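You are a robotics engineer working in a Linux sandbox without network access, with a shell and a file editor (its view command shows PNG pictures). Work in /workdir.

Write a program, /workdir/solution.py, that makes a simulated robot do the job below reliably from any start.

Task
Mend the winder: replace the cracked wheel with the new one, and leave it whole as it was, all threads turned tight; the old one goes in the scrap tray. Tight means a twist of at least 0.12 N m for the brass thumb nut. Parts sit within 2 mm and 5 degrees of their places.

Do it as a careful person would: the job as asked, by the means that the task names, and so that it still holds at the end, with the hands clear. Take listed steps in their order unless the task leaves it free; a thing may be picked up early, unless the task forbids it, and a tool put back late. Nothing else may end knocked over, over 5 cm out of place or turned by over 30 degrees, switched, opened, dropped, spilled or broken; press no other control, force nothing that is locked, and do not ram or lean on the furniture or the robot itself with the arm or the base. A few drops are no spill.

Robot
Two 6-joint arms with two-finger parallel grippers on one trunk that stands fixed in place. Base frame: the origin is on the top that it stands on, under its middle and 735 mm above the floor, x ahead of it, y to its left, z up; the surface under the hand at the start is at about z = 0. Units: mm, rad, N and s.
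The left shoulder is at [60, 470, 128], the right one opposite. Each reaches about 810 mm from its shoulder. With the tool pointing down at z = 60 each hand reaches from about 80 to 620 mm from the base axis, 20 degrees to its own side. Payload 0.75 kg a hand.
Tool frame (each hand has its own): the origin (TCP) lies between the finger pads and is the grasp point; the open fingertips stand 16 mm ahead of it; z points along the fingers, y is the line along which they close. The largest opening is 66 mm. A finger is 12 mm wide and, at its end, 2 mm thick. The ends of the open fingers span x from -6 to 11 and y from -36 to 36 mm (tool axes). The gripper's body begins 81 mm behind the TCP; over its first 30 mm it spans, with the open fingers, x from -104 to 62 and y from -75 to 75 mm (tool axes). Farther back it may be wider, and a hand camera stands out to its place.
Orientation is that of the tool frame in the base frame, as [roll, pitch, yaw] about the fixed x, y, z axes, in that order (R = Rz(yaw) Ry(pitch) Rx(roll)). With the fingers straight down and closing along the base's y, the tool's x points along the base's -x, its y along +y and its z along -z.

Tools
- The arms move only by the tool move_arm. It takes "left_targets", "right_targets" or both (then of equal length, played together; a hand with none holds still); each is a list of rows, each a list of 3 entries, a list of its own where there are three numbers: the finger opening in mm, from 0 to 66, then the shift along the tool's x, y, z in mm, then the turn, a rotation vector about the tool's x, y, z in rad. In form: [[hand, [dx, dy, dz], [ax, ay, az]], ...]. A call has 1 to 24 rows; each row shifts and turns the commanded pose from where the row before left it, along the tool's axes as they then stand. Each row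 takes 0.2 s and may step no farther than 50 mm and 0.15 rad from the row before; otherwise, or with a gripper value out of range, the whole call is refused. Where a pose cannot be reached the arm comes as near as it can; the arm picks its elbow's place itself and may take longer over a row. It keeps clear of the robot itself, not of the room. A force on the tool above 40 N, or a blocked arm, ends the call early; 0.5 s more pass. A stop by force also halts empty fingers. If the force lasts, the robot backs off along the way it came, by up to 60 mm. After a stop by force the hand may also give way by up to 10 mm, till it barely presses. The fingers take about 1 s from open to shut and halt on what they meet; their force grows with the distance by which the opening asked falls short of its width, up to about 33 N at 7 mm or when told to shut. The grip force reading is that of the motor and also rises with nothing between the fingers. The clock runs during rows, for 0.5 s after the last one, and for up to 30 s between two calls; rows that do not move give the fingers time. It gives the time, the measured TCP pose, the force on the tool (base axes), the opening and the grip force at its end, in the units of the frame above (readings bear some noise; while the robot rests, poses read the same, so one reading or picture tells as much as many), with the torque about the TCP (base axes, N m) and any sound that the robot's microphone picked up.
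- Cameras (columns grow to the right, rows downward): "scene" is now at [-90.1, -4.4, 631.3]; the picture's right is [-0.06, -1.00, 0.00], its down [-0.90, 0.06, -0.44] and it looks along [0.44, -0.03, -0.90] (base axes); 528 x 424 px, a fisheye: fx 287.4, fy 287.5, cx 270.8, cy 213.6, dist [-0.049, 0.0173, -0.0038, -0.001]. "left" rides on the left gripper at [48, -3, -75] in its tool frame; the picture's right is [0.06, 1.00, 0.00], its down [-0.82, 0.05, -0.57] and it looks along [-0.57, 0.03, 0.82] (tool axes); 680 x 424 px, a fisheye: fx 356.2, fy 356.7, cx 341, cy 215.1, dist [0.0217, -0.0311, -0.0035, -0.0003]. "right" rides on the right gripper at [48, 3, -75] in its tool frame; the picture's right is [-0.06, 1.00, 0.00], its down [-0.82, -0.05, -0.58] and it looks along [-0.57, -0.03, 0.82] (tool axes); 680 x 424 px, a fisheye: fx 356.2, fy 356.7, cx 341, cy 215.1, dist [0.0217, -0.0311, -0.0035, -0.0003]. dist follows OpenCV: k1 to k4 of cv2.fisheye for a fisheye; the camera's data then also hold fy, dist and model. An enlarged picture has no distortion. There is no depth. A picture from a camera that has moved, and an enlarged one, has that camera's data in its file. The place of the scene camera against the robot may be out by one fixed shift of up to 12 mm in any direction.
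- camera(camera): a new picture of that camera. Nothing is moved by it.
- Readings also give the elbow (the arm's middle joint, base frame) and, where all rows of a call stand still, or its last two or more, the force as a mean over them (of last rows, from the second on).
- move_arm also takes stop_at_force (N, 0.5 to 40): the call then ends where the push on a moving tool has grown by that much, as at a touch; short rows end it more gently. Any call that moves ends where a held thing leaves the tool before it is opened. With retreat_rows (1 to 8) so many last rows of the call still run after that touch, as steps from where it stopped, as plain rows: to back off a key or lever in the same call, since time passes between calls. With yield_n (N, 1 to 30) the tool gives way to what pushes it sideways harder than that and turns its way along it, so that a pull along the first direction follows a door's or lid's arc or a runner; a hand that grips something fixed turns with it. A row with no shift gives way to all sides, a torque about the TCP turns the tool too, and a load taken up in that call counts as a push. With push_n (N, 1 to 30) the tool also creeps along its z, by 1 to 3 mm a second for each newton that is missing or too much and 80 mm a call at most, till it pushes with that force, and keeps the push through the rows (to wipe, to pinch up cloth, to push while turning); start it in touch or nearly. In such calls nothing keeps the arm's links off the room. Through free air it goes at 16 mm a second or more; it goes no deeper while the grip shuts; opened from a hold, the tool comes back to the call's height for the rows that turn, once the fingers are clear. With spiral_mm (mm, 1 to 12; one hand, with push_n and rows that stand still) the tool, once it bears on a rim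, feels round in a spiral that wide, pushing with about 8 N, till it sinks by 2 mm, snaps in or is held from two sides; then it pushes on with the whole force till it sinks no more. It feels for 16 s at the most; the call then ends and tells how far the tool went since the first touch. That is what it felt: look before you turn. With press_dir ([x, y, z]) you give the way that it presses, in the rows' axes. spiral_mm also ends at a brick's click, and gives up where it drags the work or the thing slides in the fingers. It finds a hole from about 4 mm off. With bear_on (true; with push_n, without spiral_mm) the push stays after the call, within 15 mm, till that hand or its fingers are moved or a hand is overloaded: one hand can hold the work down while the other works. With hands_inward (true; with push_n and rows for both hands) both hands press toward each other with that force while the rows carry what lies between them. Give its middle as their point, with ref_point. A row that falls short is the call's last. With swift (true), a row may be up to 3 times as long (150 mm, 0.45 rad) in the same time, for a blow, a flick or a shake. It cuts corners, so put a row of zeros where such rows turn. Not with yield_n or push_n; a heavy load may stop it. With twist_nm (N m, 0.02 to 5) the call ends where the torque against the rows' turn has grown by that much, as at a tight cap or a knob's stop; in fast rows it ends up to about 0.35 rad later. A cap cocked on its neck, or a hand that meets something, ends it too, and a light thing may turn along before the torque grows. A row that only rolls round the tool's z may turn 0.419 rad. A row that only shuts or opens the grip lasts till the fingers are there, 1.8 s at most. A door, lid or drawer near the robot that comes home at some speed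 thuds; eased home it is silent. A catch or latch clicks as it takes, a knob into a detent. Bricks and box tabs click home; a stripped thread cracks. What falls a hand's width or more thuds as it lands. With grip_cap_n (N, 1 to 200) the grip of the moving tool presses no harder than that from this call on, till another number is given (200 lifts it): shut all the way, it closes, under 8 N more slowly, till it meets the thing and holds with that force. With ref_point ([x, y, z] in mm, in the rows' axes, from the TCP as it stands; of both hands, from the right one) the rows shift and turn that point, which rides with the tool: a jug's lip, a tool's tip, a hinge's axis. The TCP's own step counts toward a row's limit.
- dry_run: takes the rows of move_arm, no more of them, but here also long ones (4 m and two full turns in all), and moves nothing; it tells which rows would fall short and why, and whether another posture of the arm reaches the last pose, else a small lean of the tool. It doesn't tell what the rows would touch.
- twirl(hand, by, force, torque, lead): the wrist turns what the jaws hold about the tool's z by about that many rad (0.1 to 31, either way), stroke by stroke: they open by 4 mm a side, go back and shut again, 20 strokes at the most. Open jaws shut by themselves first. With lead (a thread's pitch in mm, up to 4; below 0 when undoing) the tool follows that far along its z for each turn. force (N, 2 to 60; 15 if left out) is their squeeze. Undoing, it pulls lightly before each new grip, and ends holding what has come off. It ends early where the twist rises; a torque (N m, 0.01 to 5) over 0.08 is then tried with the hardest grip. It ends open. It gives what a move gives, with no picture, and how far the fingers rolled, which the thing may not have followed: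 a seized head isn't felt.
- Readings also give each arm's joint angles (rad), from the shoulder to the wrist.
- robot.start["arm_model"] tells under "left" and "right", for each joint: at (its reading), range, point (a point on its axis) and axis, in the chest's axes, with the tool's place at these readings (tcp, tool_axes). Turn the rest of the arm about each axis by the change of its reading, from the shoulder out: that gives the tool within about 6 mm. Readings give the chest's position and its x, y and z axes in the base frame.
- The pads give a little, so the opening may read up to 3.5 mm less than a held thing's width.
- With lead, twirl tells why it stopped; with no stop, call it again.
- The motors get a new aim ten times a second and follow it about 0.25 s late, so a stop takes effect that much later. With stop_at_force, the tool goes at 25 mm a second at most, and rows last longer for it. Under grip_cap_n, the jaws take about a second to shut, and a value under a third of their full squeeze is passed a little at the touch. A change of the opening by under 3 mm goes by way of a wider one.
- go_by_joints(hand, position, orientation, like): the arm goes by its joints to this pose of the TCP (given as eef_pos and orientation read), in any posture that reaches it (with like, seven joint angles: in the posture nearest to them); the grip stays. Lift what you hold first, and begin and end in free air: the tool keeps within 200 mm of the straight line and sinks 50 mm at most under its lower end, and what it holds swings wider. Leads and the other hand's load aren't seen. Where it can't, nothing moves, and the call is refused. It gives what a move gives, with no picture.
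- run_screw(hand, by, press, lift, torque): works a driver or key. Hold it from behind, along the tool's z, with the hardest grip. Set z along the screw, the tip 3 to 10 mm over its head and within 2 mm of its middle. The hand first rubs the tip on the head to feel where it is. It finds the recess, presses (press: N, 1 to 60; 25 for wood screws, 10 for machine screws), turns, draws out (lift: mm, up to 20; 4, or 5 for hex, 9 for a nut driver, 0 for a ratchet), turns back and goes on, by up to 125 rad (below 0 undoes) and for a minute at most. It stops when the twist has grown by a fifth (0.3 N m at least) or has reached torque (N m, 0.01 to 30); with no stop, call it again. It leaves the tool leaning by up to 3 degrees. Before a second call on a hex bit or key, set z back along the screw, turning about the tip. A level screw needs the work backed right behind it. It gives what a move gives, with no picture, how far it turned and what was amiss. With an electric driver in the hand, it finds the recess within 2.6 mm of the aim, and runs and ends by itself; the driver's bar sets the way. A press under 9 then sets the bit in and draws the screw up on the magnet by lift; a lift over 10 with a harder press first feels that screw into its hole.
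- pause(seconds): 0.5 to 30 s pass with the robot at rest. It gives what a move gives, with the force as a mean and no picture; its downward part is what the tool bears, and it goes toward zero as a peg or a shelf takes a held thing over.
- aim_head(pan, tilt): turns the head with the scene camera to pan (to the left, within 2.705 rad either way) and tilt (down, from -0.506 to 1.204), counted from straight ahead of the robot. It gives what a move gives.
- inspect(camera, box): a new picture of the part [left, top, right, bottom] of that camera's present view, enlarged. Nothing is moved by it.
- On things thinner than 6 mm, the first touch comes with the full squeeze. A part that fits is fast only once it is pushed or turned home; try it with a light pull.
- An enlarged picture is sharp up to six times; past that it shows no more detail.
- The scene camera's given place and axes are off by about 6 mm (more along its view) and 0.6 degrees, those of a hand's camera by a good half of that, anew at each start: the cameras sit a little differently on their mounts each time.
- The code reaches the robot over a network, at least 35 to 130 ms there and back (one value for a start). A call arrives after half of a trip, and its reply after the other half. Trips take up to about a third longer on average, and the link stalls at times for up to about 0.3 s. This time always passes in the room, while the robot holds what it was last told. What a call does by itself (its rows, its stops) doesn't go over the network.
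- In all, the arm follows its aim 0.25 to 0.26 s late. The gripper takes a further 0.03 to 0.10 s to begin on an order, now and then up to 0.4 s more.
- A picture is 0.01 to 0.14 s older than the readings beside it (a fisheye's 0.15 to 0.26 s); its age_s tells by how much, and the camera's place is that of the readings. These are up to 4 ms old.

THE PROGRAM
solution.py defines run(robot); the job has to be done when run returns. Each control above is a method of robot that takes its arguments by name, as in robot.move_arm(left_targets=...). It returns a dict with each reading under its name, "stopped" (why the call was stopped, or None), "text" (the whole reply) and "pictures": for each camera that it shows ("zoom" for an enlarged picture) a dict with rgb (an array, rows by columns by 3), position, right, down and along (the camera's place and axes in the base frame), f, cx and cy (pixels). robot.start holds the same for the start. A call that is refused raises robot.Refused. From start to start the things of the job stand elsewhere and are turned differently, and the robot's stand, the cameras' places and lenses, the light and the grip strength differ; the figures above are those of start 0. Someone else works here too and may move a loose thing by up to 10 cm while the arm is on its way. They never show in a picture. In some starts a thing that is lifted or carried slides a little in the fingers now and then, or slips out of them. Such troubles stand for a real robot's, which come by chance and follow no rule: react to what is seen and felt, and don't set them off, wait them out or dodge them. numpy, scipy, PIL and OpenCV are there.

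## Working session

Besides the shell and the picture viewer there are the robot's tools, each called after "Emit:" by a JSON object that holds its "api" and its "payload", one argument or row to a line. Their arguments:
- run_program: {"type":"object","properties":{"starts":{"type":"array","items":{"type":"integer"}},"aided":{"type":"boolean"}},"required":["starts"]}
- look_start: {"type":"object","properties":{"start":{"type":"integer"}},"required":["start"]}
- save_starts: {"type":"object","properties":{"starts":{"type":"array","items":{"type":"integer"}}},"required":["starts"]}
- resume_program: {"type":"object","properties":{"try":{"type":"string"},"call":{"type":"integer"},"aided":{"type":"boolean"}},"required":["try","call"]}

Start 0 reads:
time_s: 0.0
left_eef_pos: [343.8, 238.0, 237.7]
left_orientation: [3.129, -0.014, 3.14]
left_contact_force: [-0.1, 0.0, 0.2]
left_wrist_torque: [-0.03, 0.0, -0.03]
left_gripper_width: 65.9
left_grip_force: 0.1
left_joint angles: [0.686, 0.037, 0.0, 1.494, 0.0, 1.628, 0.682]
left_elbow: [114.9, 424.8, 426.1]
right_eef_pos: [343.6, -73.1, 235.1]
right_orientation: [-3.124, -0.014, -3.133]
right_contact_force: [1.6, 1.6, -0.1]
right_wrist_torque: [-0.01, 0.0, 0.01]
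right_gripper_width: 65.9
right_grip_force: 0.0
right_joint angles: [0.949, 0.527, 0.0, 0.782, 0.002, 1.855, 0.941]
right_elbow: [177.9, -305.1, 356.9]
chest position: [0.1, -0.2, 128.1]
chest axes: [[1.0, 0.0, 0.0], [0.0, 1.0, 0.0], [0.0, 0.0, 1.0]]
head pan, tilt: [-0.063, 1.114]
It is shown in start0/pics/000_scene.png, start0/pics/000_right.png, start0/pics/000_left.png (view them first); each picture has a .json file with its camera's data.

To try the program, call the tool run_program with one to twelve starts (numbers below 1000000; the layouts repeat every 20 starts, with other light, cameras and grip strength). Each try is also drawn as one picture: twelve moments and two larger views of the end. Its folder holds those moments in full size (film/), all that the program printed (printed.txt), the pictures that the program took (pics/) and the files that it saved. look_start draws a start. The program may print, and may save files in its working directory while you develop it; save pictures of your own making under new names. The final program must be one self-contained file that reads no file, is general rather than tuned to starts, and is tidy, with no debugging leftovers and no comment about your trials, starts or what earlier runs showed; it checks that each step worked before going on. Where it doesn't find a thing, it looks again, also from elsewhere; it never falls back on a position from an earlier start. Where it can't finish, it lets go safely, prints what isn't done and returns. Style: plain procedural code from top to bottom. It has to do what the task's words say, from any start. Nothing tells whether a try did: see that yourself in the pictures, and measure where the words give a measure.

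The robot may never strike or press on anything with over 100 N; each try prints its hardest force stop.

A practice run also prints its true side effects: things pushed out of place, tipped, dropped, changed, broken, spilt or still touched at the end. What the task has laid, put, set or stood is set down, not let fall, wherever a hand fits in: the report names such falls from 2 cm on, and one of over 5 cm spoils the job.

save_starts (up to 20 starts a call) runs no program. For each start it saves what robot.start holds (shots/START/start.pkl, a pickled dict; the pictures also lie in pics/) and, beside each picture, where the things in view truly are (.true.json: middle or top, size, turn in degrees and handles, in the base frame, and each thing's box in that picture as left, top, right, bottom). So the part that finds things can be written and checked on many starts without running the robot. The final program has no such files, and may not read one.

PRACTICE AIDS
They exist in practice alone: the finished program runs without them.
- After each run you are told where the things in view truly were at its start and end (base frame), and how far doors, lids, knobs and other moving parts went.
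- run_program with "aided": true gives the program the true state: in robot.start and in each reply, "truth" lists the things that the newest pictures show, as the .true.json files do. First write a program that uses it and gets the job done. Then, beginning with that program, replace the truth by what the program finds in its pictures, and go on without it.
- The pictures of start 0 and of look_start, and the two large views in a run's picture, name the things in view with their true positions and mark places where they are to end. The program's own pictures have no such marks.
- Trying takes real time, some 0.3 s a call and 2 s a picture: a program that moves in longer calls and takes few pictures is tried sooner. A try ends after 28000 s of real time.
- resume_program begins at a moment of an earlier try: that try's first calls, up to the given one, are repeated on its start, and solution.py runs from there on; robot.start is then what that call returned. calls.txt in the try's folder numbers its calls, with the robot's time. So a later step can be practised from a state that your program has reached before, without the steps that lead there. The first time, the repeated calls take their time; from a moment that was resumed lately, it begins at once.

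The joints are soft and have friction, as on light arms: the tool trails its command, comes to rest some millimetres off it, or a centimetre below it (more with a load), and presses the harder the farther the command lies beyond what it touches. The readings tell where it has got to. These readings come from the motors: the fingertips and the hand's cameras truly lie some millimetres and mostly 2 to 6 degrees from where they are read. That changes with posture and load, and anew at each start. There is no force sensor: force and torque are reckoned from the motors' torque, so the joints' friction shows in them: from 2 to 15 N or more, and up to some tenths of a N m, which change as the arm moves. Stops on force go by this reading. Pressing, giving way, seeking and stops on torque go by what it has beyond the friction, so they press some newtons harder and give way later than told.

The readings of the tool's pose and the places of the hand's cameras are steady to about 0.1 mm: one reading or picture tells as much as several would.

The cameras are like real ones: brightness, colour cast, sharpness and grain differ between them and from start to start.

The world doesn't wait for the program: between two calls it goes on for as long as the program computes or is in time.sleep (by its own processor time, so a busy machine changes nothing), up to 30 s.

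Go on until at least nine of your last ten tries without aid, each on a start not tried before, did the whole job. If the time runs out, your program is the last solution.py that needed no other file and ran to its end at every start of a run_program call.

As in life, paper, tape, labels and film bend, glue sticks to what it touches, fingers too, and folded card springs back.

```bash
cd /workdir; ls -laR . | head -50; cat start0/pics/*.json; nproc; free -g; python -c "import cv2,scipy,numpy;print(cv2.__version__,scipy.__version__,numpy.__version__)"
```

```text
.:
total 16
drwxr-xr-x  4 agent agent 4096 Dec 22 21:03 .
drwxr-xr-x 22 root  root  4096 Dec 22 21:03 ..
drwxr-xr-x  2 agent agent 4096 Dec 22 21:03 pics
drwxr-xr-x  3 agent agent 4096 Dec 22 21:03 start0

./pics:
total 8
drwxr-xr-x 2 agent agent 4096 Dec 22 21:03 .
drwxr-xr-x 4 agent agent 4096 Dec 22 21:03 ..

./start0:
total 12
drwxr-xr-x 3 agent agent 4096 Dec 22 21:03 .
drwxr-xr-x 4 agent agent 4096 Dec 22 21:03 ..
drwxr-xr-x 2 agent agent 4096 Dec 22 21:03 pics

./start0/pics:
total 1084
drwxr-xr-x 2 agent agent   4096 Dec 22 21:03 .
drwxr-xr-x 3 agent agent   4096 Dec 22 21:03 ..
-rw-r--r-- 1 agent agent    272 Jan  1  1970 000_left.json
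-rw-r--r-- 1 agent agent 391524 Jan  1  1970 000_left.png
-rw-r--r-- 1 agent agent    275 Jan  1  1970 000_right.json
-rw-r--r-- 1 agent agent 361412 Jan  1  1970 000_right.png
-rw-r--r-- 1 agent agent    270 Jan  1  1970 000_scene.json
-rw-r--r-- 1 agent agent 329085 Jan  1  1970 000_scene.png
{"position": [296.8, 234.3, 313.1], "right": [-0.0567, 0.9983, 0.0117], "down": [0.8254, 0.0404, 0.563], "along": [0.5616, 0.0416, -0.8263], "f": 356.2, "cx": 341.0, "cy": 215.1, "fy": 356.7, "dist": [0.0217, -0.0311, -0.0035, -0.0003], "model": "fisheye", "age_s": 0.188}{"position": [297.0, -69.5, 310.0], "right": [0.0516, 0.9985, -0.0195], "down": [0.8255, -0.0316, 0.5636], "along": [0.5621, -0.0452, -0.8258], "f": 356.2, "cx": 341.0, "cy": 215.1, "fy": 356.7, "dist": [0.0217, -0.0311, -0.0035, -0.0003], "model": "fisheye", "age_s": 0.217}{"position": [-90.1, -4.4, 631.3], "right": [-0.0632, -0.998, 0.0], "down": [-0.8956, 0.0567, -0.4413], "along": [0.4404, -0.0279, -0.8974], "f": 287.4, "cx": 270.8, "cy": 213.6, "fy": 287.5, "dist": [-0.049, 0.0173, -0.0038, -0.001], "model": "fisheye", "age_s": 0.196}2
               total        used        free      shared  buff/cache   available
Mem:               3           0           3           0           0           3
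Swap:              0           0           0
4.12.0 1.16.1 2.3.5
```

View /workdir/start0/pics/000_scene.png

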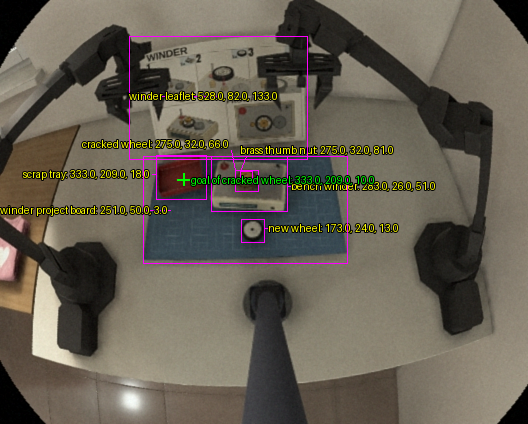

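View /workdir/start0/pics/000_right.png

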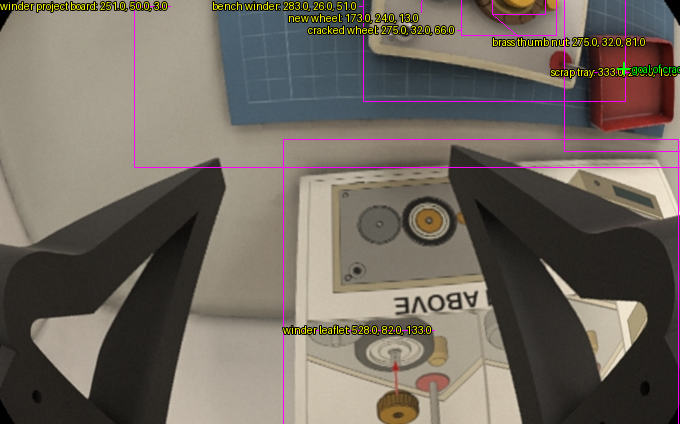

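View /workdir/start0/pics/000_left.png

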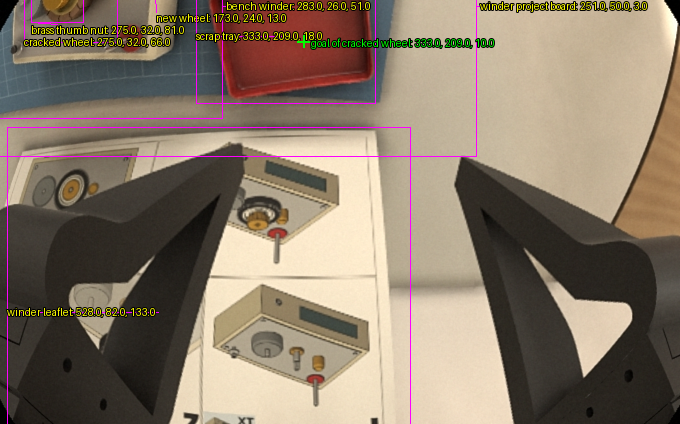

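Emit:
{"api": "save_starts", "payload": {
  "starts": [0,1,2,3,4,5,6,7,8,9,10,11,12,13,14,15,16,17,18,19]
}}

```text
shots/0: start.pkl, pics/000_scene.true.json, pics/000_right.true.json, pics/000_left.true.json
shots/1: start.pkl, pics/000_scene.true.json, pics/000_right.true.json, pics/000_left.true.json
shots/2: start.pkl, pics/000_scene.true.json, pics/000_right.true.json, pics/000_left.true.json
shots/3: start.pkl, pics/000_scene.true.json, pics/000_right.true.json, pics/000_left.true.json
shots/4: start.pkl, pics/000_scene.true.json, pics/000_right.true.json, pics/000_left.true.json
shots/5: start.pkl, pics/000_scene.true.json, pics/000_right.true.json, pics/000_left.true.json
shots/6: start.pkl, pics/000_scene.true.json, pics/000_right.true.json, pics/000_left.true.json
shots/7: start.pkl, pics/000_scene.true.json, pics/000_right.true.json, pics/000_left.true.json
shots/8: start.pkl, pics/000_scene.true.json, pics/000_right.true.json, pics/000_left.true.json
shots/9: start.pkl, pics/000_scene.true.json, pics/000_right.true.json, pics/000_left.true.json
shots/10: start.pkl, pics/000_scene.true.json, pics/000_right.true.json, pics/000_left.true.json
shots/11: start.pkl, pics/000_scene.true.json, pics/000_right.true.json, pics/000_left.true.json
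shots/12: start.pkl, pics/000_scene.true.json, pics/000_right.true.json, pics/000_left.true.json
shots/13: start.pkl, pics/000_scene.true.json, pics/000_right.true.json, pics/000_left.true.json
shots/14: start.pkl, pics/000_scene.true.json, pics/000_right.true.json, pics/000_left.true.json
shots/15: start.pkl, pics/000_scene.true.json, pics/000_right.true.json, pics/000_left.true.json
shots/16: start.pkl, pics/000_scene.true.json, pics/000_right.true.json, pics/000_left.true.json
shots/17: start.pkl, pics/000_scene.true.json, pics/000_right.true.json, pics/000_left.true.json
shots/18: start.pkl, pics/000_scene.true.json, pics/000_right.true.json, pics/000_left.true.json
shots/19: start.pkl, pics/000_scene.true.json, pics/000_right.true.json, pics/000_left.true.json
```

Emit:
{"api": "look_start", "payload": {
  "start": 1
}}

```text
time_s: 0.0
left_eef_pos: [311.5, 168.0, 289.3]
left_orientation: [3.126, -0.012, 3.136]
left_contact_force: [-0.4, 0.2, -0.2]
left_wrist_torque: [0.01, -0.04, 0.04]
left_gripper_width: 65.9
left_grip_force: 0.0
left_joint angles: [0.876, 0.159, 0.0, 1.162, 0.0, 1.841, 0.871]
left_elbow: [128.0, 388.0, 415.3]
right_eef_pos: [330.3, -120.7, 235.9]
right_orientation: [-3.124, -0.014, -3.133]
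right_contact_force: [0.8, 0.6, 0.2]
right_wrist_torque: [-0.01, 0.0, 0.03]
right_gripper_width: 65.9
right_grip_force: 0.1
right_joint angles: [0.911, 0.312, 0.0, 1.122, 0.002, 1.73, 0.902]
right_elbow: [150.9, -352.2, 395.0]
chest position: [-0.1, -0.0, 128.2]
chest axes: [[1.0, 0.0004, 0.0], [-0.0004, 1.0, 0.0], [0.0, 0.0, 1.0]]
head pan, tilt: [-0.279, 1.187]
pictures: runs/002_start1/pics/000_scene.png, runs/002_start1/pics/000_right.png, runs/002_start1/pics/000_left.png
```

```bash
cd /workdir; cat shots/0/pics/000_scene.true.json; echo; python -c "
import pickle
s=pickle.load(open('shots/0/start.pkl','rb'))
for k,v in s.items():
    if k!='pictures': print(k,':',v)
print({k:(v if k!='rgb' else v.shape) for k,v in s['pictures']['left'].items()})
"
python - <<'E'
import json,pickle,numpy as np
from PIL import Image
ims=[]
for i in range(20):
    s=pickle.load(open(f'/workdir/shots/{i}/start.pkl','rb'))
    ims.append(s['pictures']['scene']['rgb'])
for k in range(2):
    Image.fromarray(np.vstack([np.hstack(ims[k*10+r*3:k*10+r*3+3]) for r in range(3)])).save(f'/workdir/pics/m{k}.png')
E
```

```text
{"time_s": 0.0, "things": [{"name": "bench winder", "centre": [283.0, 26.0, 51.0], "size": [170.0, 110.0, 90.0], "yaw": -97.0, "tilt": 0, "foot_top_z": [6.0, 96.0], "box": [211, 156, 287, 211]}, {"name": "new wheel", "centre": [173.0, 24.0, 13.0], "size": [52.0, 52.0, 14.0], "yaw": 79.0, "tilt": 0, "foot_top_z": [6.0, 20.0], "box": [241, 219, 264, 242]}, {"name": "brass thumb nut", "centre": [275.0, 32.0, 81.0], "size": [26.0, 26.0, 14.0], "yaw": -97.0, "tilt": 0, "foot_top_z": [74.0, 88.0], "box": [240, 171, 252, 183]}, {"name": "cracked wheel", "centre": [275.0, 32.0, 66.0], "size": [52.0, 52.0, 14.0], "yaw": -97.0, "tilt": 0, "foot_top_z": [59.0, 73.0], "box": [235,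 170, 258, 191]}, {"name": "scrap", "top": [333.0, 209.0, 10.0], "size": [86.0, 114.0], "yaw": -169.0}, {"name": "scrap tray", "centre": [333.0, 209.0, 18.0], "size": [92.0, 120.0, 24.0], "yaw": -169.0, "tilt": 0, "foot_top_z": [6.0, 30.0], "box": [156, 155, 206, 199]}, {"name": "winder leaflet", "centre": [528.0, 82.0, 133.0], "size": [420.0, 193.0, 265.0], "yaw": -87.0, "tilt": 0, "foot_top_z": [0.0, 265.0], "box": [129, 36, 307, 159]}, {"name": "winder project board", "centre": [251.0, 50.0, 3.0], "size": [480.0, 280.0, 6.0], "yaw": -91.0, "tilt": 0, "foot_top_z": [0.0, 6.0], "box": [143, 156, 347, 263]}]}
stopped : None
text : time_s: 0.0
left_eef_pos: [343.8, 238.0, 237.7]
left_orientation: [3.129, -0.014, 3.14]
left_contact_force: [-0.1, 0.0, 0.2]
left_wrist_torque: [-0.03, 0.0, -0.03]
left_gripper_width: 65.9
left_grip_force: 0.1
left_joint angles: [0.686, 0.037, 0.0, 1.494, 0.0, 1.628, 0.682]
left_elbow: [114.9, 424.8, 426.1]
right_eef_pos: [343.6, -73.1, 235.1]
right_orientation: [-3.124, -0.014, -3.133]
right_contact_force: [1.6, 1.6, -0.1]
right_wrist_torque: [-0.01, 0.0, 0.01]
right_gripper_width: 65.9
right_grip_force: 0.0
right_joint angles: [0.949, 0.527, 0.0, 0.782, 0.002, 1.855, 0.941]
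right_elbow: [177.9, -305.1, 356.9]
chest position: [0.1, -0.2, 128.1]
chest axes: [[1.0, 0.0, 0.0], [0.0, 1.0, 0.0], [0.0, 0.0, 1.0]]
head pan, tilt: [-0.063, 1.114]
time_s : 0.0
left_eef_pos : [343.8, 238.0, 237.7]
left_orientation : [3.129, -0.014, 3.14]
left_contact_force : [-0.1, 0.0, 0.2]
left_wrist_torque : [-0.03, 0.0, -0.03]
left_gripper_width : 65.9
left_grip_force : 0.1
left_joint angles : [0.686, 0.037, 0.0, 1.494, 0.0, 1.628, 0.682]
left_elbow : [114.9, 424.8, 426.1]
right_eef_pos : [343.6, -73.1, 235.1]
right_orientation : [-3.124, -0.014, -3.133]
right_contact_force : [1.6, 1.6, -0.1]
right_wrist_torque : [-0.01, 0.0, 0.01]
right_gripper_width : 65.9
right_grip_force : 0.0
right_joint angles : [0.949, 0.527, 0.0, 0.782, 0.002, 1.855, 0.941]
right_elbow : [177.9, -305.1, 356.9]
chest position : [0.1, -0.2, 128.1]
chest axes : [[1.0, 0.0, 0.0], [0.0, 1.0, 0.0], [0.0, 0.0, 1.0]]
head pan, tilt : [-0.063, 1.114]
arm_model : {'left': {'at': [0.68522, 0.03735, 0.0, 1.49453, 0.00052, 1.62857, 0.6826], 'range': [[-3.05433, 3.05433], [-1.81514, 1.22173], [0.0, 0.0], [0.03491, 3.10669], [-3.05433, 3.05433], [-1.8326, 2.19911], [-3.05433, 3.05433]], 'point': [[60.0, 470.0, -48.0], [60.0, 470.0, 0.0], [60.0, 470.0, 0.0], [114.7, 425.3, 297.6], [269.5, 298.8, 305.4], [346.8, 235.6, 309.3], [345.3, 236.8, 204.6]], 'axis': [[0.0, 0.0, -1.0], [0.6328, 0.7743, 0.0], [0.0, 0.0, 0.0], [0.6328, 0.7743, 0.0], [-0.7737, 0.6324, -0.039], [0.6329, 0.7743, -0.0005], [0.0149, -0.0116, 0.9998]], 'slides': [False, False, False, False, False, False, False], 'tcp': [343.9, 237.9, 109.6], 'tool_axes': [[-0.9999, 0.0017, 0.0142], [0.0019, 0.9999, 0.0116], [-0.0141, 0.0116, -0.9998]]}, 'right': {'at': [0.94981, 0.52779, 0.0, 0.78121, 0.00122, 1.85546, 0.94021], 'range': [[-3.05433, 3.05433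], [-1.81514, 1.22173], [0.0, 0.0], [0.03491, 3.10669], [-3.05433, 3.05433], [-1.8326, 2.19911], [-3.05433, 3.05433]], 'point': [[60.0, -470.0, -48.0], [60.0, -470.0, 0.0], [60.0, -470.0, 0.0], [177.8, -305.3, 229.2], [290.2, -148.1, 281.0], [346.4, -69.6, 306.9], [344.9, -71.5, 202.2]], 'axis': [[0.0, 0.0, 1.0], [-0.8133, 0.5818, 0.0], [0.0, 0.0, 0.0], [-0.8133, 0.5818, 0.0], [0.562, 0.7856, 0.2588], [-0.8135, 0.5815, 0.0012], [-0.0142, -0.0179, -0.9997]], 'slides': [False, False, False, False, False, False, False], 'tcp': [343.6, -73.2, 107.2], 'tool_axes': [[-0.9999, -0.0091, 0.0136], [-0.0093, 0.9998, -0.0178], [-0.0134, -0.0179, -0.9998]]}}
{'position': array([296.8, 234.3, 313.1]), 'right': array([-0.0567,  0.9983,  0.0117]), 'down': array([0.8254, 0.0404, 0.563 ]), 'along': array([ 0.5616,  0.0416, -0.8263]), 'f': 356.2, 'cx': 341.0, 'cy': 215.1, 'fy': 356.7, 'dist': array([ 0.0217, -0.0311, -0.0035, -0.0003]), 'model': 'fisheye', 'age_s': 0.188, 'rgb': (424, 680, 3)}
```

View /workdir/pics/m0.png

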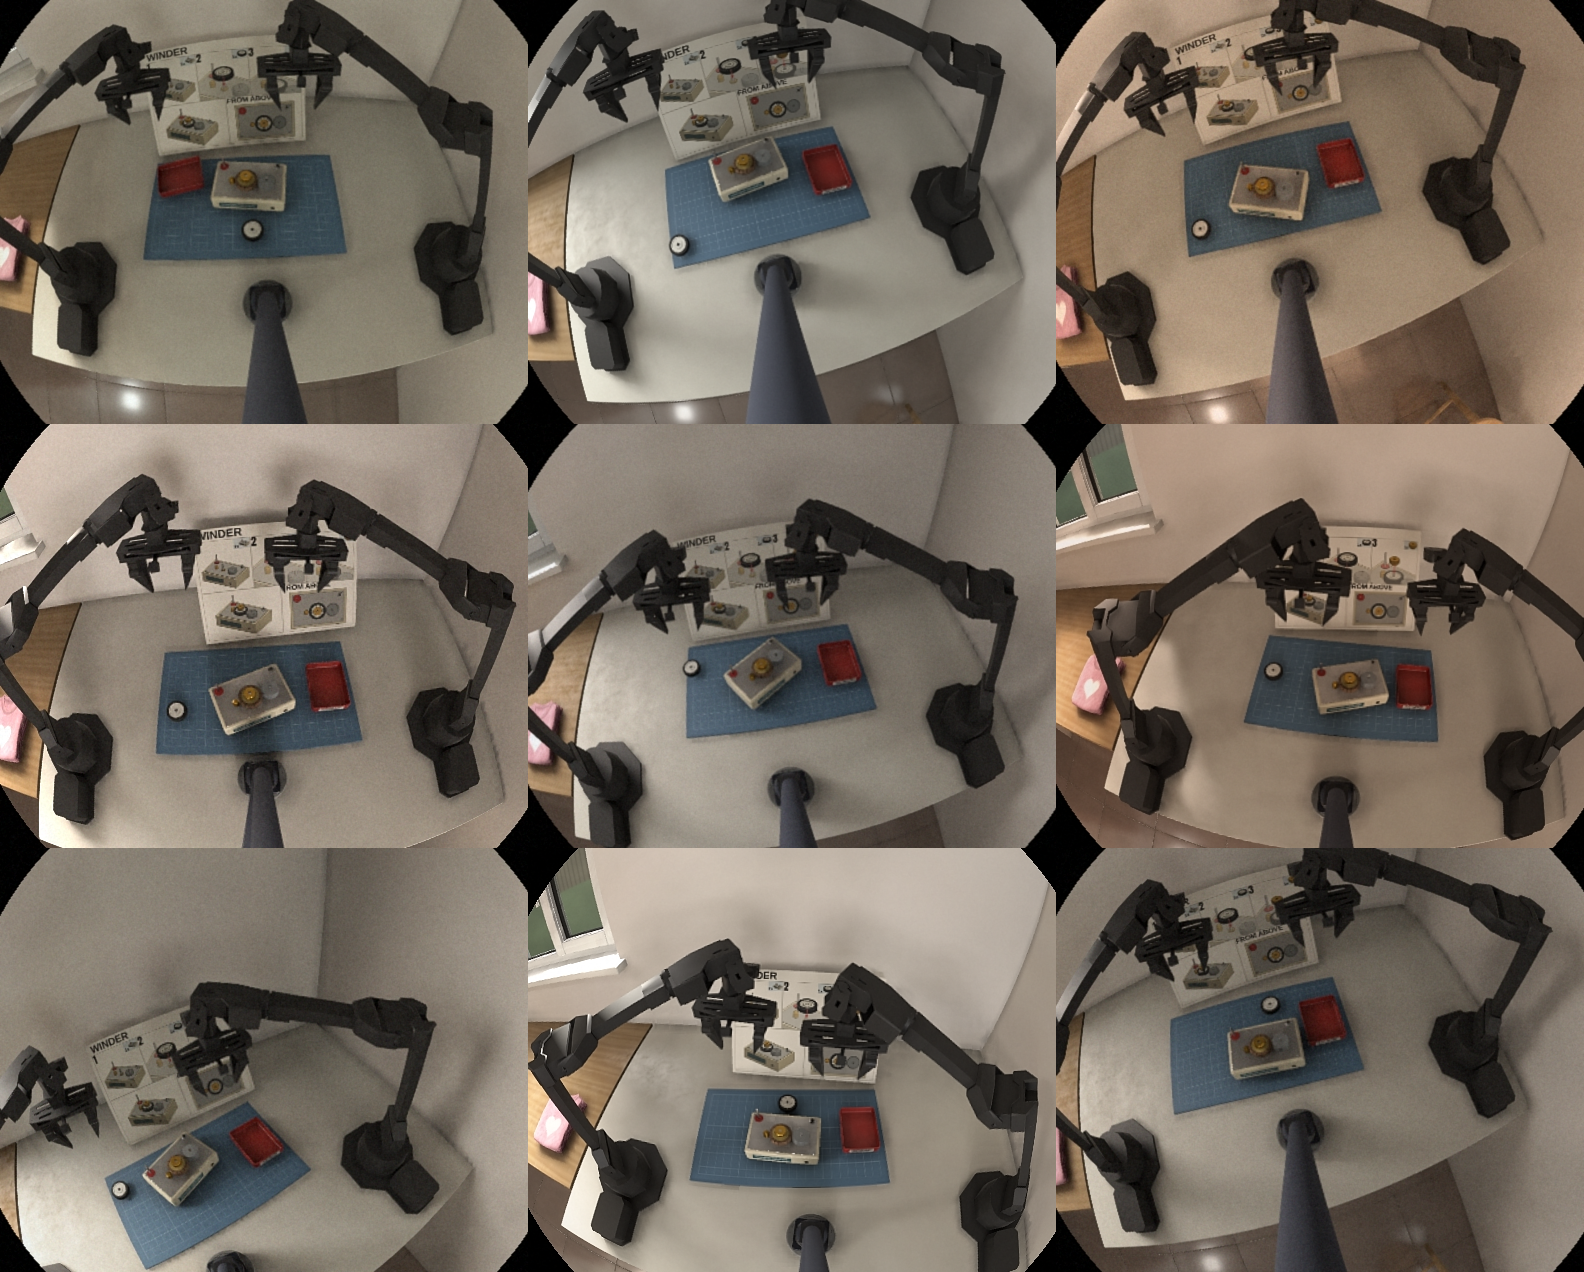

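View /workdir/pics/m1.png

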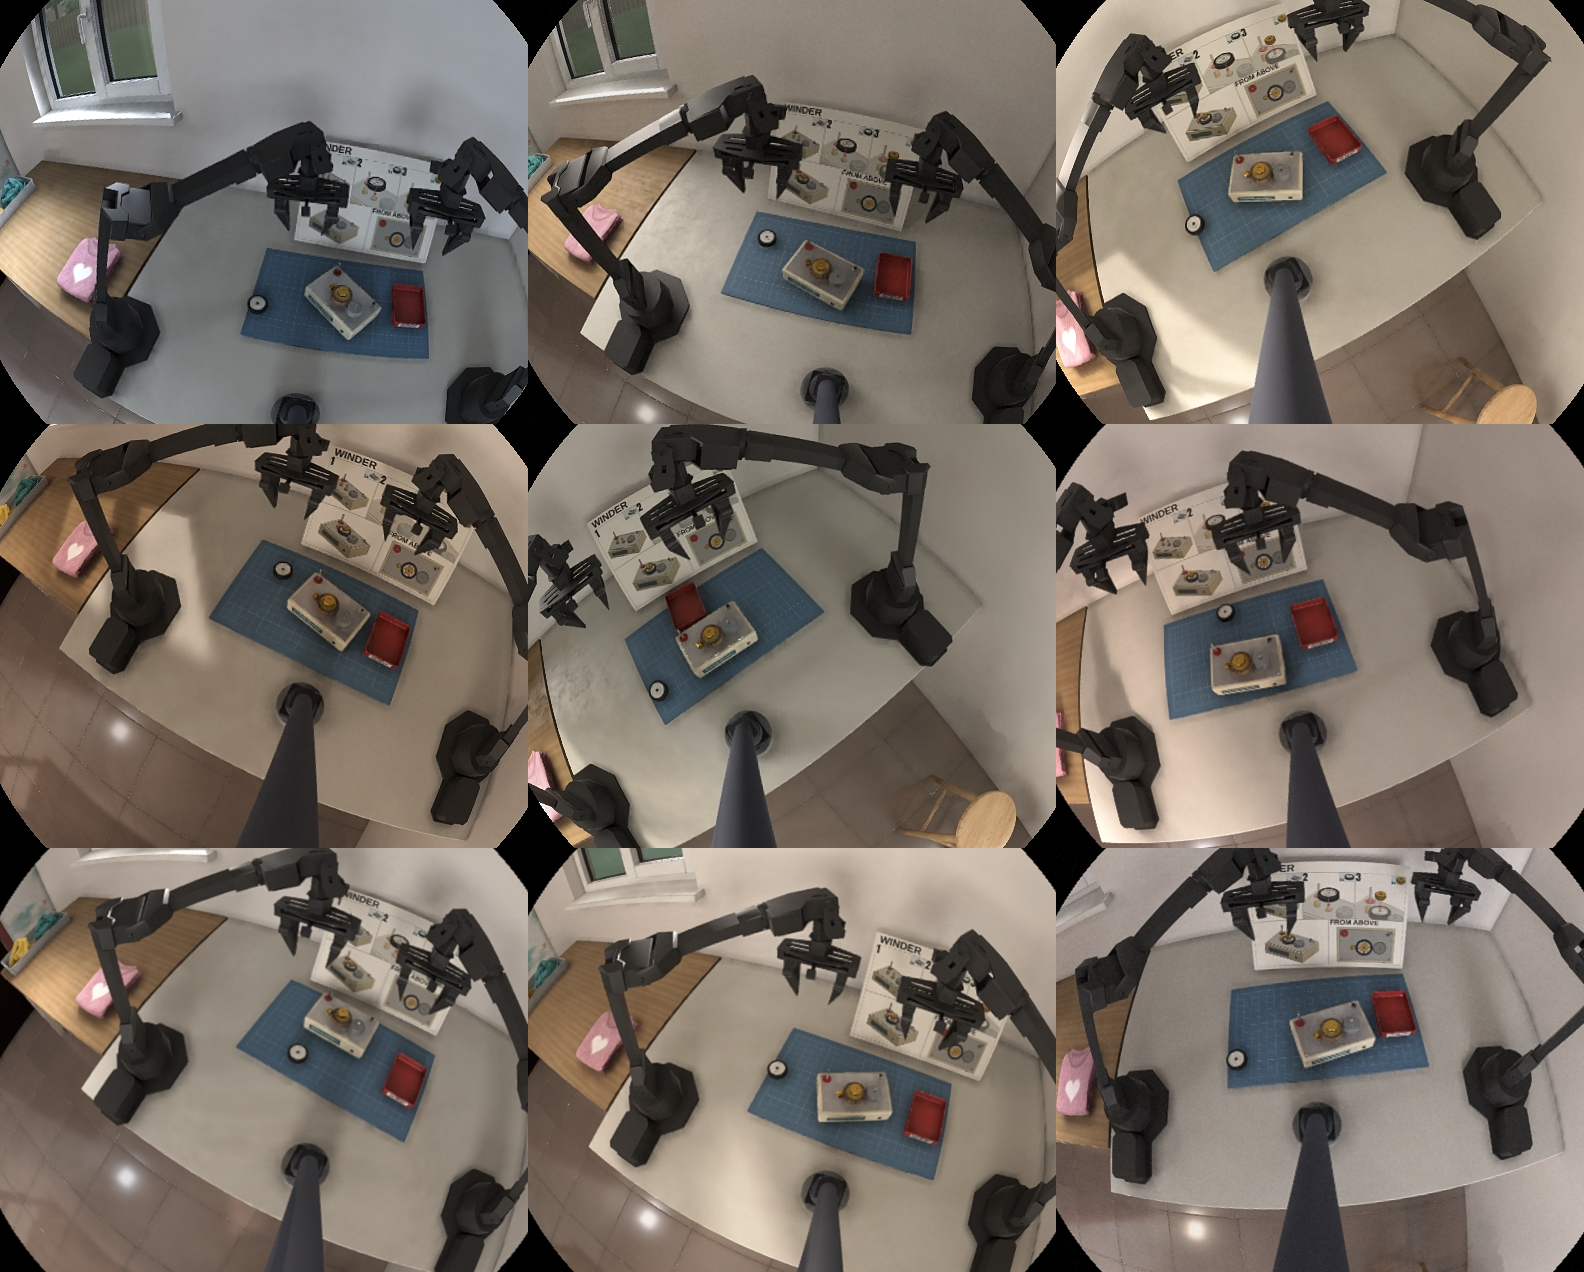

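```bash
cd /workdir; python - <<'E'
import json,pickle,numpy as np
for i in range(20):
    t={x['name']:x for x in json.load(open(f'shots/{i}/pics/000_scene.true.json'))['things']}
    s=pickle.load(open(f'/workdir/shots/{i}/start.pkl','rb'))
    f=lambda n:'%s %d'%(tuple(int(v) for v in t[n]['centre']),t[n]['yaw'])
    print(i,'W',f('bench winder'),'nut',f('brass thumb nut'),'new',f('new wheel'),'tray',f('scrap tray'),'leaf',f('winder leaflet'),'board',f('winder project board'), len(t), t['new wheel']['size'], t['brass thumb nut']['size'])
E
cat > solution.py <<'E'
import numpy as np
def run(robot):
    z=[0,0,0]
    robot.move_arm(left_targets=[[66,[20,40,0],z]]*5,right_targets=[[66,[20,-45,0],z]]*5)
    robot.aim_head(pan=0.1,tilt=0.9)
    r=robot.camera(camera='scene')
    for t in r['truth']['things'] if isinstance(r['truth'],dict) else r['truth']:
        print(t)
    T={t['name']:t for t in (r['truth']['things'] if isinstance(r['truth'],dict) else r['truth'])}
    print(r.keys())
    for n in ['winder leaflet','bench winder','new wheel','scrap tray']:
        b=T[n].get('box') or T[n].get('boxes')
        if isinstance(b,dict): b=b['scene']
        q=robot.inspect(camera='scene',box=[b[0]-5,b[1]-5,b[2]+5,b[3]+5])
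        print(q['text'],{k:(v if k!='rgb' else v.shape) for k,v in q['pictures']['zoom'].items()})
E
```

```text
0 W (283, 26, 51) -97 nut (275, 32, 81) -97 new (173, 24, 13) 79 tray (333, 209, 18) -169 leaf (528, 82, 133) -87 board (251, 50, 3) -91 8 [52.0, 52.0, 14.0] [26.0, 26.0, 14.0]
1 W (276, 4, 51) -83 nut (268, 8, 81) -83 new (136, 209, 13) -126 tray (227, -181, 18) -91 leaf (486, -12, 133) -89 board (224, -6, 3) -91 8 [52.0, 52.0, 14.0] [26.0, 26.0, 14.0]
2 W (218, -11, 51) -118 nut (214, -3, 81) -118 new (195, 179, 13) -36 tray (240, -197, 18) -97 leaf (543, -78, 133) -90 board (255, -23, 3) -97 8 [52.0, 52.0, 14.0] [26.0, 26.0, 14.0]
3 W (186, 9, 51) -71 nut (177, 11, 81) -71 new (171, 191, 13) 50 tray (209, -172, 18) -90 leaf (474, -80, 133) -86 board (205, 3, 3) -90 8 [52.0, 52.0, 14.0] [26.0, 26.0, 14.0]
4 W (303, 17, 51) -56 nut (294, 16, 81) -56 new (361, 215, 13) -109 tray (302, -182, 18) -91 leaf (559, 7, 133) -89 board (299, -7, 3) -91 8 [52.0, 52.0, 14.0] [26.0, 26.0, 14.0]
5 W (280, -15, 51) -75 nut (271, -12, 81) -75 new (317, 186, 13) 75 tray (295, -182, 18) -92 leaf (584, 9, 133) -87 board (297, -7, 3) -92 8 [52.0, 52.0, 14.0] [26.0, 26.0, 14.0]
6 W (285, -11, 51) -65 nut (276, -10, 81) -65 new (303, 169, 13) 129 tray (270, -216, 18) -84 leaf (534, -98, 133) -88 board (247, -43, 3) -84 8 [52.0, 52.0, 14.0] [26.0, 26.0, 14.0]
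7 W (231, 87, 51) -88 nut (222, 91, 81) -88 new (344, 94, 13) -100 tray (281, -96, 18) -84 leaf (539, 65, 133) -89 board (257, 78, 3) -84 8 [52.0, 52.0, 14.0] [26.0, 26.0, 14.0]
8 W (211, 18, 51) -97 nut (204, 24, 81) -97 new (336, -24, 13) 28 tray (245, -133, 18) -95 leaf (534, 19, 133) -90 board (256, 41, 3) -95 8 [52.0, 52.0, 14.0] [26.0, 26.0, 14.0]
9 W (211, 60, 51) -90 nut (203, 65, 81) -90 new (334, -22, 13) -105 tray (268, -125, 18) -87 leaf (538, 26, 133) -91 board (255, 49, 3) -87 8 [52.0, 52.0, 14.0] [26.0, 26.0, 14.0]
10 W (302, -51, 51) -129 nut (299, -42, 81) -129 new (254, 155, 13) -159 tray (328, -235, 18) -88 leaf (594, -95, 133) -90 board (316, -61, 3) -88 8 [52.0, 52.0, 14.0] [26.0, 26.0, 14.0]
11 W (274, 69, 51) -108 nut (268, 76, 81) -108 new (353, 243, 13) 169 tray (317, -108, 18) -89 leaf (589, 82, 133) -93 board (308, 67, 3) -89 8 [52.0, 52.0, 14.0] [26.0, 26.0, 14.0]
12 W (242, -60, 51) -117 nut (238, -52, 81) -117 new (227, 151, 13) -155 tray (267, -256, 18) -87 leaf (529, -83, 133) -87 board (253, -82, 3) -87 8 [52.0, 52.0, 14.0] [26.0, 26.0, 14.0]
13 W (234, 28, 51) -106 nut (228, 35, 81) -106 new (302, 176, 13) -48 tray (235, -135, 18) -92 leaf (511, -39, 133) -91 board (236, 40, 3) -92 8 [52.0, 52.0, 14.0] [26.0, 26.0, 14.0]
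14 W (230, -58, 51) -91 nut (222, -53, 81) -91 new (212, 134, 13) 148 tray (370, -35, 18) 82 leaf (562, -111, 133) -93 board (278, -75, 3) -89 8 [52.0, 52.0, 14.0] [26.0, 26.0, 14.0]
15 W (191, 75, 51) -98 nut (184, 81, 81) -98 new (366, 104, 13) 97 tray (253, -107, 18) -92 leaf (530, 64, 133) -89 board (255, 68, 3) -92 8 [52.0, 52.0, 14.0] [26.0, 26.0, 14.0]
16 W (368, 63, 51) -97 nut (360, 69, 81) -97 new (244, 132, 13) -73 tray (301, -146, 18) -95 leaf (597, -4, 133) -90 board (312, 29, 3) -95 8 [52.0, 52.0, 14.0] [26.0, 26.0, 14.0]
17 W (239, 12, 51) -68 nut (229, 14, 81) -68 new (252, 214, 13) 111 tray (253, -180, 18) -92 leaf (529, -137, 133) -90 board (254, -5, 3) -92 8 [52.0, 52.0, 14.0] [26.0, 26.0, 14.0]
18 W (211, -48, 51) -75 nut (202, -45, 81) -75 new (168, 180, 13) -147 tray (264, -206, 18) -88 leaf (530, -64, 133) -93 board (252, -31, 3) -88 8 [52.0, 52.0, 14.0] [26.0, 26.0, 14.0]
19 W (236, -10, 51) -86 nut (228, -6, 81) -86 new (198, 214, 12) 170 tray (229, -212, 18) -93 leaf (520, 46, 133) -90 board (234, -37, 3) -93 8 [52.0, 52.0, 14.0] [26.0, 26.0, 14.0]
```

Emit:
{"api": "run_program", "payload": {
  "starts": [0],
  "aided": true
}}

```text
start 0: the program crashed; ended at 3 s after 3 calls; force stops 0; side effects: none; picture: runs/003_start0/film.png
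truly, at the start (base frame, mm): bench winder middle [283.0, 26.0, 51.0], turned -97.0 degrees; new wheel middle [173.0, 24.0, 13.0], turned 79.0 degrees; brass thumb nut middle [275.0, 32.0, 81.0], turned -97.0 degrees; cracked wheel middle [275.0, 32.0, 66.0], turned -97.0 degrees; scrap top [333.0, 209.0, 10.0], turned -169.0 degrees; scrap tray middle [333.0, 209.0, 18.0], turned -169.0 degrees; winder leaflet middle [528.0, 82.0, 133.0], turned -87.0 degrees; winder project board middle [251.0, 50.0, 3.0], turned -91.0 degrees
truly, at the end (base frame, mm): bench winder middle [283.0, 26.0, 51.0], turned -97.0 degrees; new wheel middle [173.0, 24.0, 13.0], turned 79.0 degrees; brass thumb nut middle [275.0, 32.0, 81.0], turned -97.0 degrees; cracked wheel middle [275.0, 32.0, 66.0], turned -97.0 degrees; scrap top [333.0, 209.0, 10.0], turned -169.0 degrees; scrap tray middle [333.0, 209.0, 18.0], turned -169.0 degrees; winder project board middle [251.0, 50.0, 3.0], turned -91.0 degrees
{'name': 'bench winder', 'centre': [283.0, 26.0, 51.0], 'size': [170.0, 110.0, 90.0], 'yaw': -97.0, 'tilt': 0, 'foot_top_z': [6.0, 96.0]}
{'name': 'new wheel', 'centre': [173.0, 24.0, 13.0], 'size': [52.0, 52.0, 14.0], 'yaw': 79.0, 'tilt': 0, 'foot_top_z': [6.0, 20.0]}
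{'name': 'brass thumb nut', 'centre': [275.0, 32.0, 81.0], 'size': [26.0, 26.0, 14.0], 'yaw': -97.0, 'tilt': 0, 'foot_top_z': [74.0, 88.0]}
{'name': 'cracked wheel', 'centre': [275.0, 32.0, 66.0], 'size': [52.0, 52.0, 14.0], 'yaw': -97.0, 'tilt': 0, 'foot_top_z': [59.0, 73.0]}
{'name': 'scrap', 'top': [333.0, 209.0, 10.0], 'size': [86.0, 114.0], 'yaw': -169.0}
{'name': 'scrap tray', 'centre': [333.0, 209.0, 18.0], 'size': [92.0, 120.0, 24.0], 'yaw': -169.0, 'tilt': 0, 'foot_top_z': [6.0, 30.0]}
{'name': 'winder project board', 'centre': [251.0, 50.0, 3.0], 'size': [480.0, 280.0, 6.0], 'yaw': -91.0, 'tilt': 0, 'foot_top_z': [0.0, 6.0]}
dict_keys(['stopped', 'text', 'taken', 'truth', 'pictures'])
Traceback (most recent call last):
  File "solution.py", line 12, in run
    b=T[n].get('box') or T[n].get('boxes')
      ~^^^
KeyError: 'winder leaflet'
```

```bash
cd /workdir; ls runs/003_start0 runs/003_start0/*; cat runs/003_start0/calls.txt
```

```text
runs/003_start0/calls.txt
runs/003_start0/film.png
runs/003_start0/printed.txt
runs/003_start0/solution.py

runs/003_start0:
calls.txt
film
film.png
pics
printed.txt
solution.py

runs/003_start0/film:
00_0s.png
01_0s.png
02_0s.png
03_3s.png
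04_3s.png
05_3s.png
06_3s.png
07_3s.png
08_3s.png
09_3s.png
10_3s.png
11_3s.png

runs/003_start0/pics:
000_left.json
000_left.png
000_right.json
000_right.png
000_scene.json
000_scene.png
003_scene.json
003_scene.png
1 1.6 s move_arm
2 2.8 s aim_head
3 2.8 s camera
```

View /workdir/runs/003_start0/film.png

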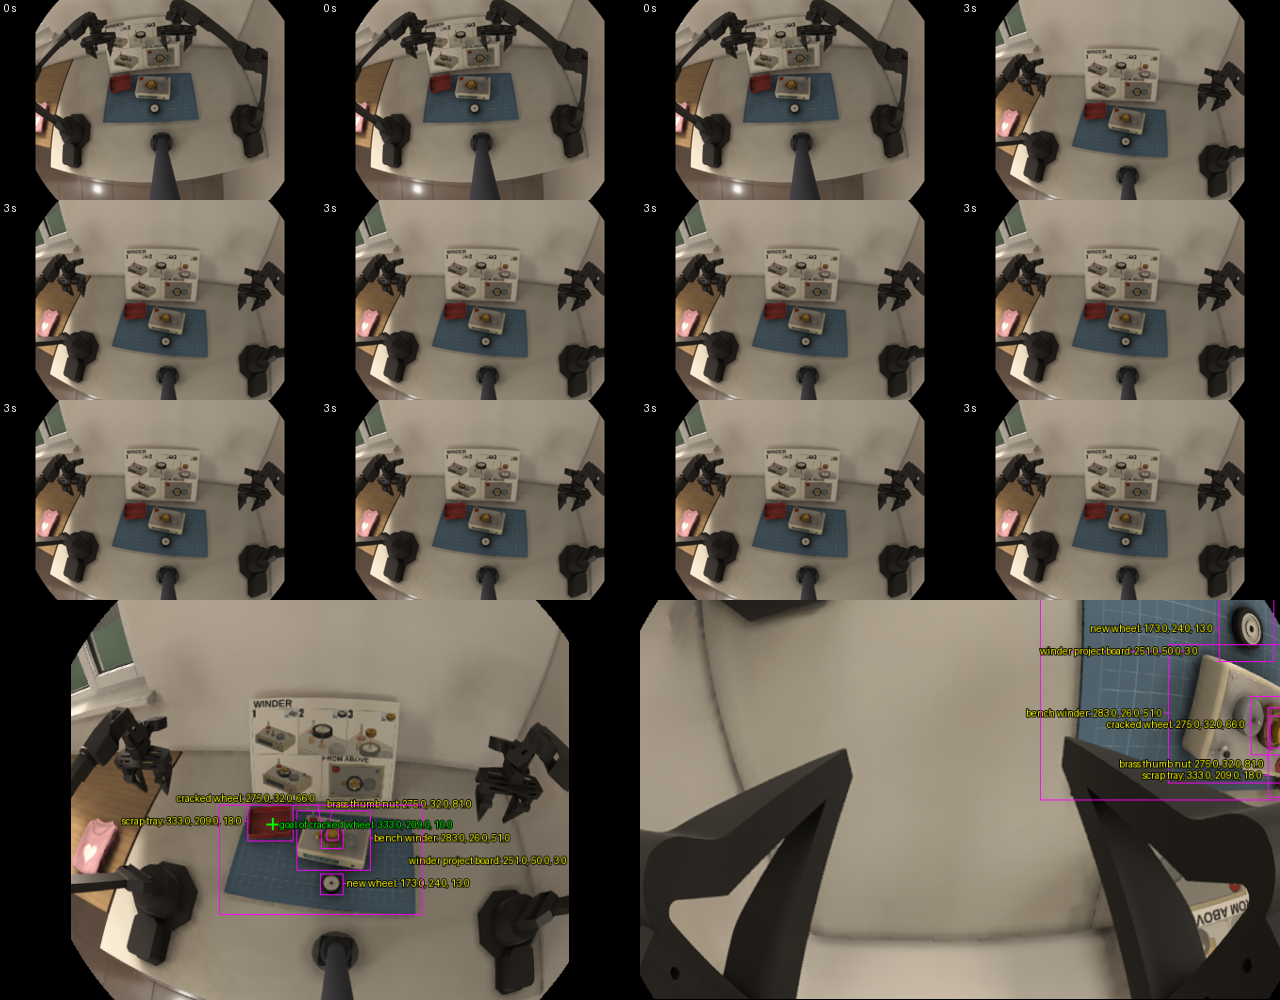

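```bash
cd /workdir; cat > solution.py <<'E'
import numpy as np
def project(p,X):
    d=np.asarray(X,float)-p['position']
    x,y,z=d@p['right'],d@p['down'],d@p['along']
    r=np.hypot(x,y);th=np.arctan2(r,z);k=p['dist']
    td=th*(1+k[0]*th**2+k[1]*th**4+k[2]*th**6+k[3]*th**8)
    return np.array([p['cx']+p['f']*td*x/r,p['cy']+p['fy']*td*y/r])
def run(robot):
    z=[0,0,0]
    r=robot.move_arm(left_targets=[[66,[20,40,0],z]]*5,right_targets=[[66,[20,-45,0],z]]*5)
    print(r['text'],r.keys(), r['pictures'].keys())
    robot.aim_head(pan=0.1,tilt=0.9)
    r=robot.camera(camera='scene')
    p=r['pictures']['scene']
    for X,h in [([528,82,133],85),([560,200,190],35),([560,82,190],35),([560,-40,190],35),([490,-10,70],40),([490,170,70],40),([283,26,51],42),([173,24,13],20),([333,209,18],35)]:
        u=project(p,X)
        q=robot.inspect(camera='scene',box=[int(u[0]-h),int(u[1]-h),int(u[0]+h),int(u[1]+h)])
        print(q['text'],{k:(v if k!='rgb' else v.shape) for k,v in q['pictures']['zoom'].items()})
E
```

```text
(no output)
```

Emit:
{"api": "run_program", "payload": {
  "starts": [0],
  "aided": true
}}

```text
start 0: the program ran to its end; ended at 3 s after 12 calls; force stops 0; side effects: none; picture: runs/004_start0/film.png
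truly, at the start (base frame, mm): bench winder middle [283.0, 26.0, 51.0], turned -97.0 degrees; new wheel middle [173.0, 24.0, 13.0], turned 79.0 degrees; brass thumb nut middle [275.0, 32.0, 81.0], turned -97.0 degrees; cracked wheel middle [275.0, 32.0, 66.0], turned -97.0 degrees; scrap top [333.0, 209.0, 10.0], turned -169.0 degrees; scrap tray middle [333.0, 209.0, 18.0], turned -169.0 degrees; winder leaflet middle [528.0, 82.0, 133.0], turned -87.0 degrees; winder project board middle [251.0, 50.0, 3.0], turned -91.0 degrees
truly, at the end (base frame, mm): bench winder middle [283.0, 26.0, 51.0], turned -97.0 degrees; new wheel middle [173.0, 24.0, 13.0], turned 79.0 degrees; brass thumb nut middle [275.0, 32.0, 81.0], turned -97.0 degrees; cracked wheel middle [275.0, 32.0, 66.0], turned -97.0 degrees; scrap top [333.0, 209.0, 10.0], turned -169.0 degrees; scrap tray middle [333.0, 209.0, 18.0], turned -169.0 degrees; winder project board middle [251.0, 50.0, 3.0], turned -91.0 degrees
.6176,  0.0609, -0.7841]), 'f': 776.8, 'cx': 283.4, 'cy': 444.7, 'age_s': 0.223, 'rgb': (528, 528, 3)}
6.45 times; it has an f, cx and cy of its own {'position': array([-73.9,   8.5, 648. ]), 'right': array([ 0.0981, -0.9952,  0.    ]), 'down': array([-0.7803, -0.0769, -0.6206]), 'along': array([ 0.6176,  0.0609, -0.7841]), 'f': 1853.6, 'cx': 593.9, 'cy': 831.1, 'age_s': 0.206, 'rgb': (528, 528, 3)}
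6.76 times; it has an f, cx and cy of its own {'position': array([-73.9,   8.5, 648. ]), 'right': array([ 0.0981, -0.9952,  0.    ]), 'down': array([-0.7803, -0.0769, -0.6206]), 'along': array([ 0.6176,  0.0609, -0.7841]), 'f': 1942.6, 'cx': 298.7, 'cy': 839.3, 'age_s': 0.213, 'rgb': (528, 528, 3)}
6.59 times; it has an f, cx and cy of its own {'position': array([-73.9,   8.5, 648. ]), 'right': array([ 0.0981, -0.9952,  0.    ]), 'down': array([-0.7803, -0.0769, -0.6206]), 'along': array([ 0.6176,  0.0609, -0.7841]), 'f': 1893.9, 'cx': -24.5, 'cy': 811.2, 'age_s': 0.196, 'rgb': (528, 528, 3)}
6.35 times; it has an f, cx and cy of its own {'position': array([-73.9,   8.5, 648. ]), 'right': array([ 0.0981, -0.9952,  0.    ]), 'down': array([-0.7803, -0.0769, -0.6206]), 'along': array([ 0.6176,  0.0609, -0.7841]), 'f': 1823.8, 'cx': 89.1, 'cy': 453.8, 'age_s': 0.213, 'rgb': (528, 528, 3)}
6.25 times; it has an f, cx and cy of its own {'position': array([-73.9,   8.5, 648. ]), 'right': array([ 0.0981, -0.9952,  0.    ]), 'down': array([-0.7803, -0.0769, -0.6206]), 'along': array([ 0.6176,  0.0609, -0.7841]), 'f': 1794.9, 'cx': 513.6, 'cy': 485.9, 'age_s': 0.196, 'rgb': (528, 528, 3)}
6.04 times; it has an f, cx and cy of its own {'position': array([-73.9,   8.5, 648. ]), 'right': array([ 0.0981, -0.9952,  0.    ]), 'down': array([-0.7803, -0.0769, -0.6206]), 'along': array([ 0.6176,  0.0609, -0.7841]), 'f': 1737.1, 'cx': 217.6, 'cy': 28.1, 'age_s': 0.223, 'rgb': (528, 528, 3)}
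6.85 times; it has an f, cx and cy of its own {'position': array([-73.9,   8.5, 648. ]), 'right': array([ 0.0981, -0.9952,  0.    ]), 'down': array([-0.7803, -0.0769, -0.6206]), 'along': array([ 0.6176,  0.0609, -0.7841]), 'f': 1969.7, 'cx': 240.4, 'cy': -339.1, 'age_s': 0.206, 'rgb': (528, 528, 3)}
6.85 times; it has an f, cx and cy of its own {'position': array([-73.9,   8.5, 648. ]), 'right': array([ 0.0981, -0.9952,  0.    ]), 'down': array([-0.7803, -0.0769, -0.6206]), 'along': array([ 0.6176,  0.0609, -0.7841]), 'f': 1969.7, 'cx': 693.5, 'cy': 107.7, 'age_s': 0.2, 'rgb': (528, 528, 3)}
```

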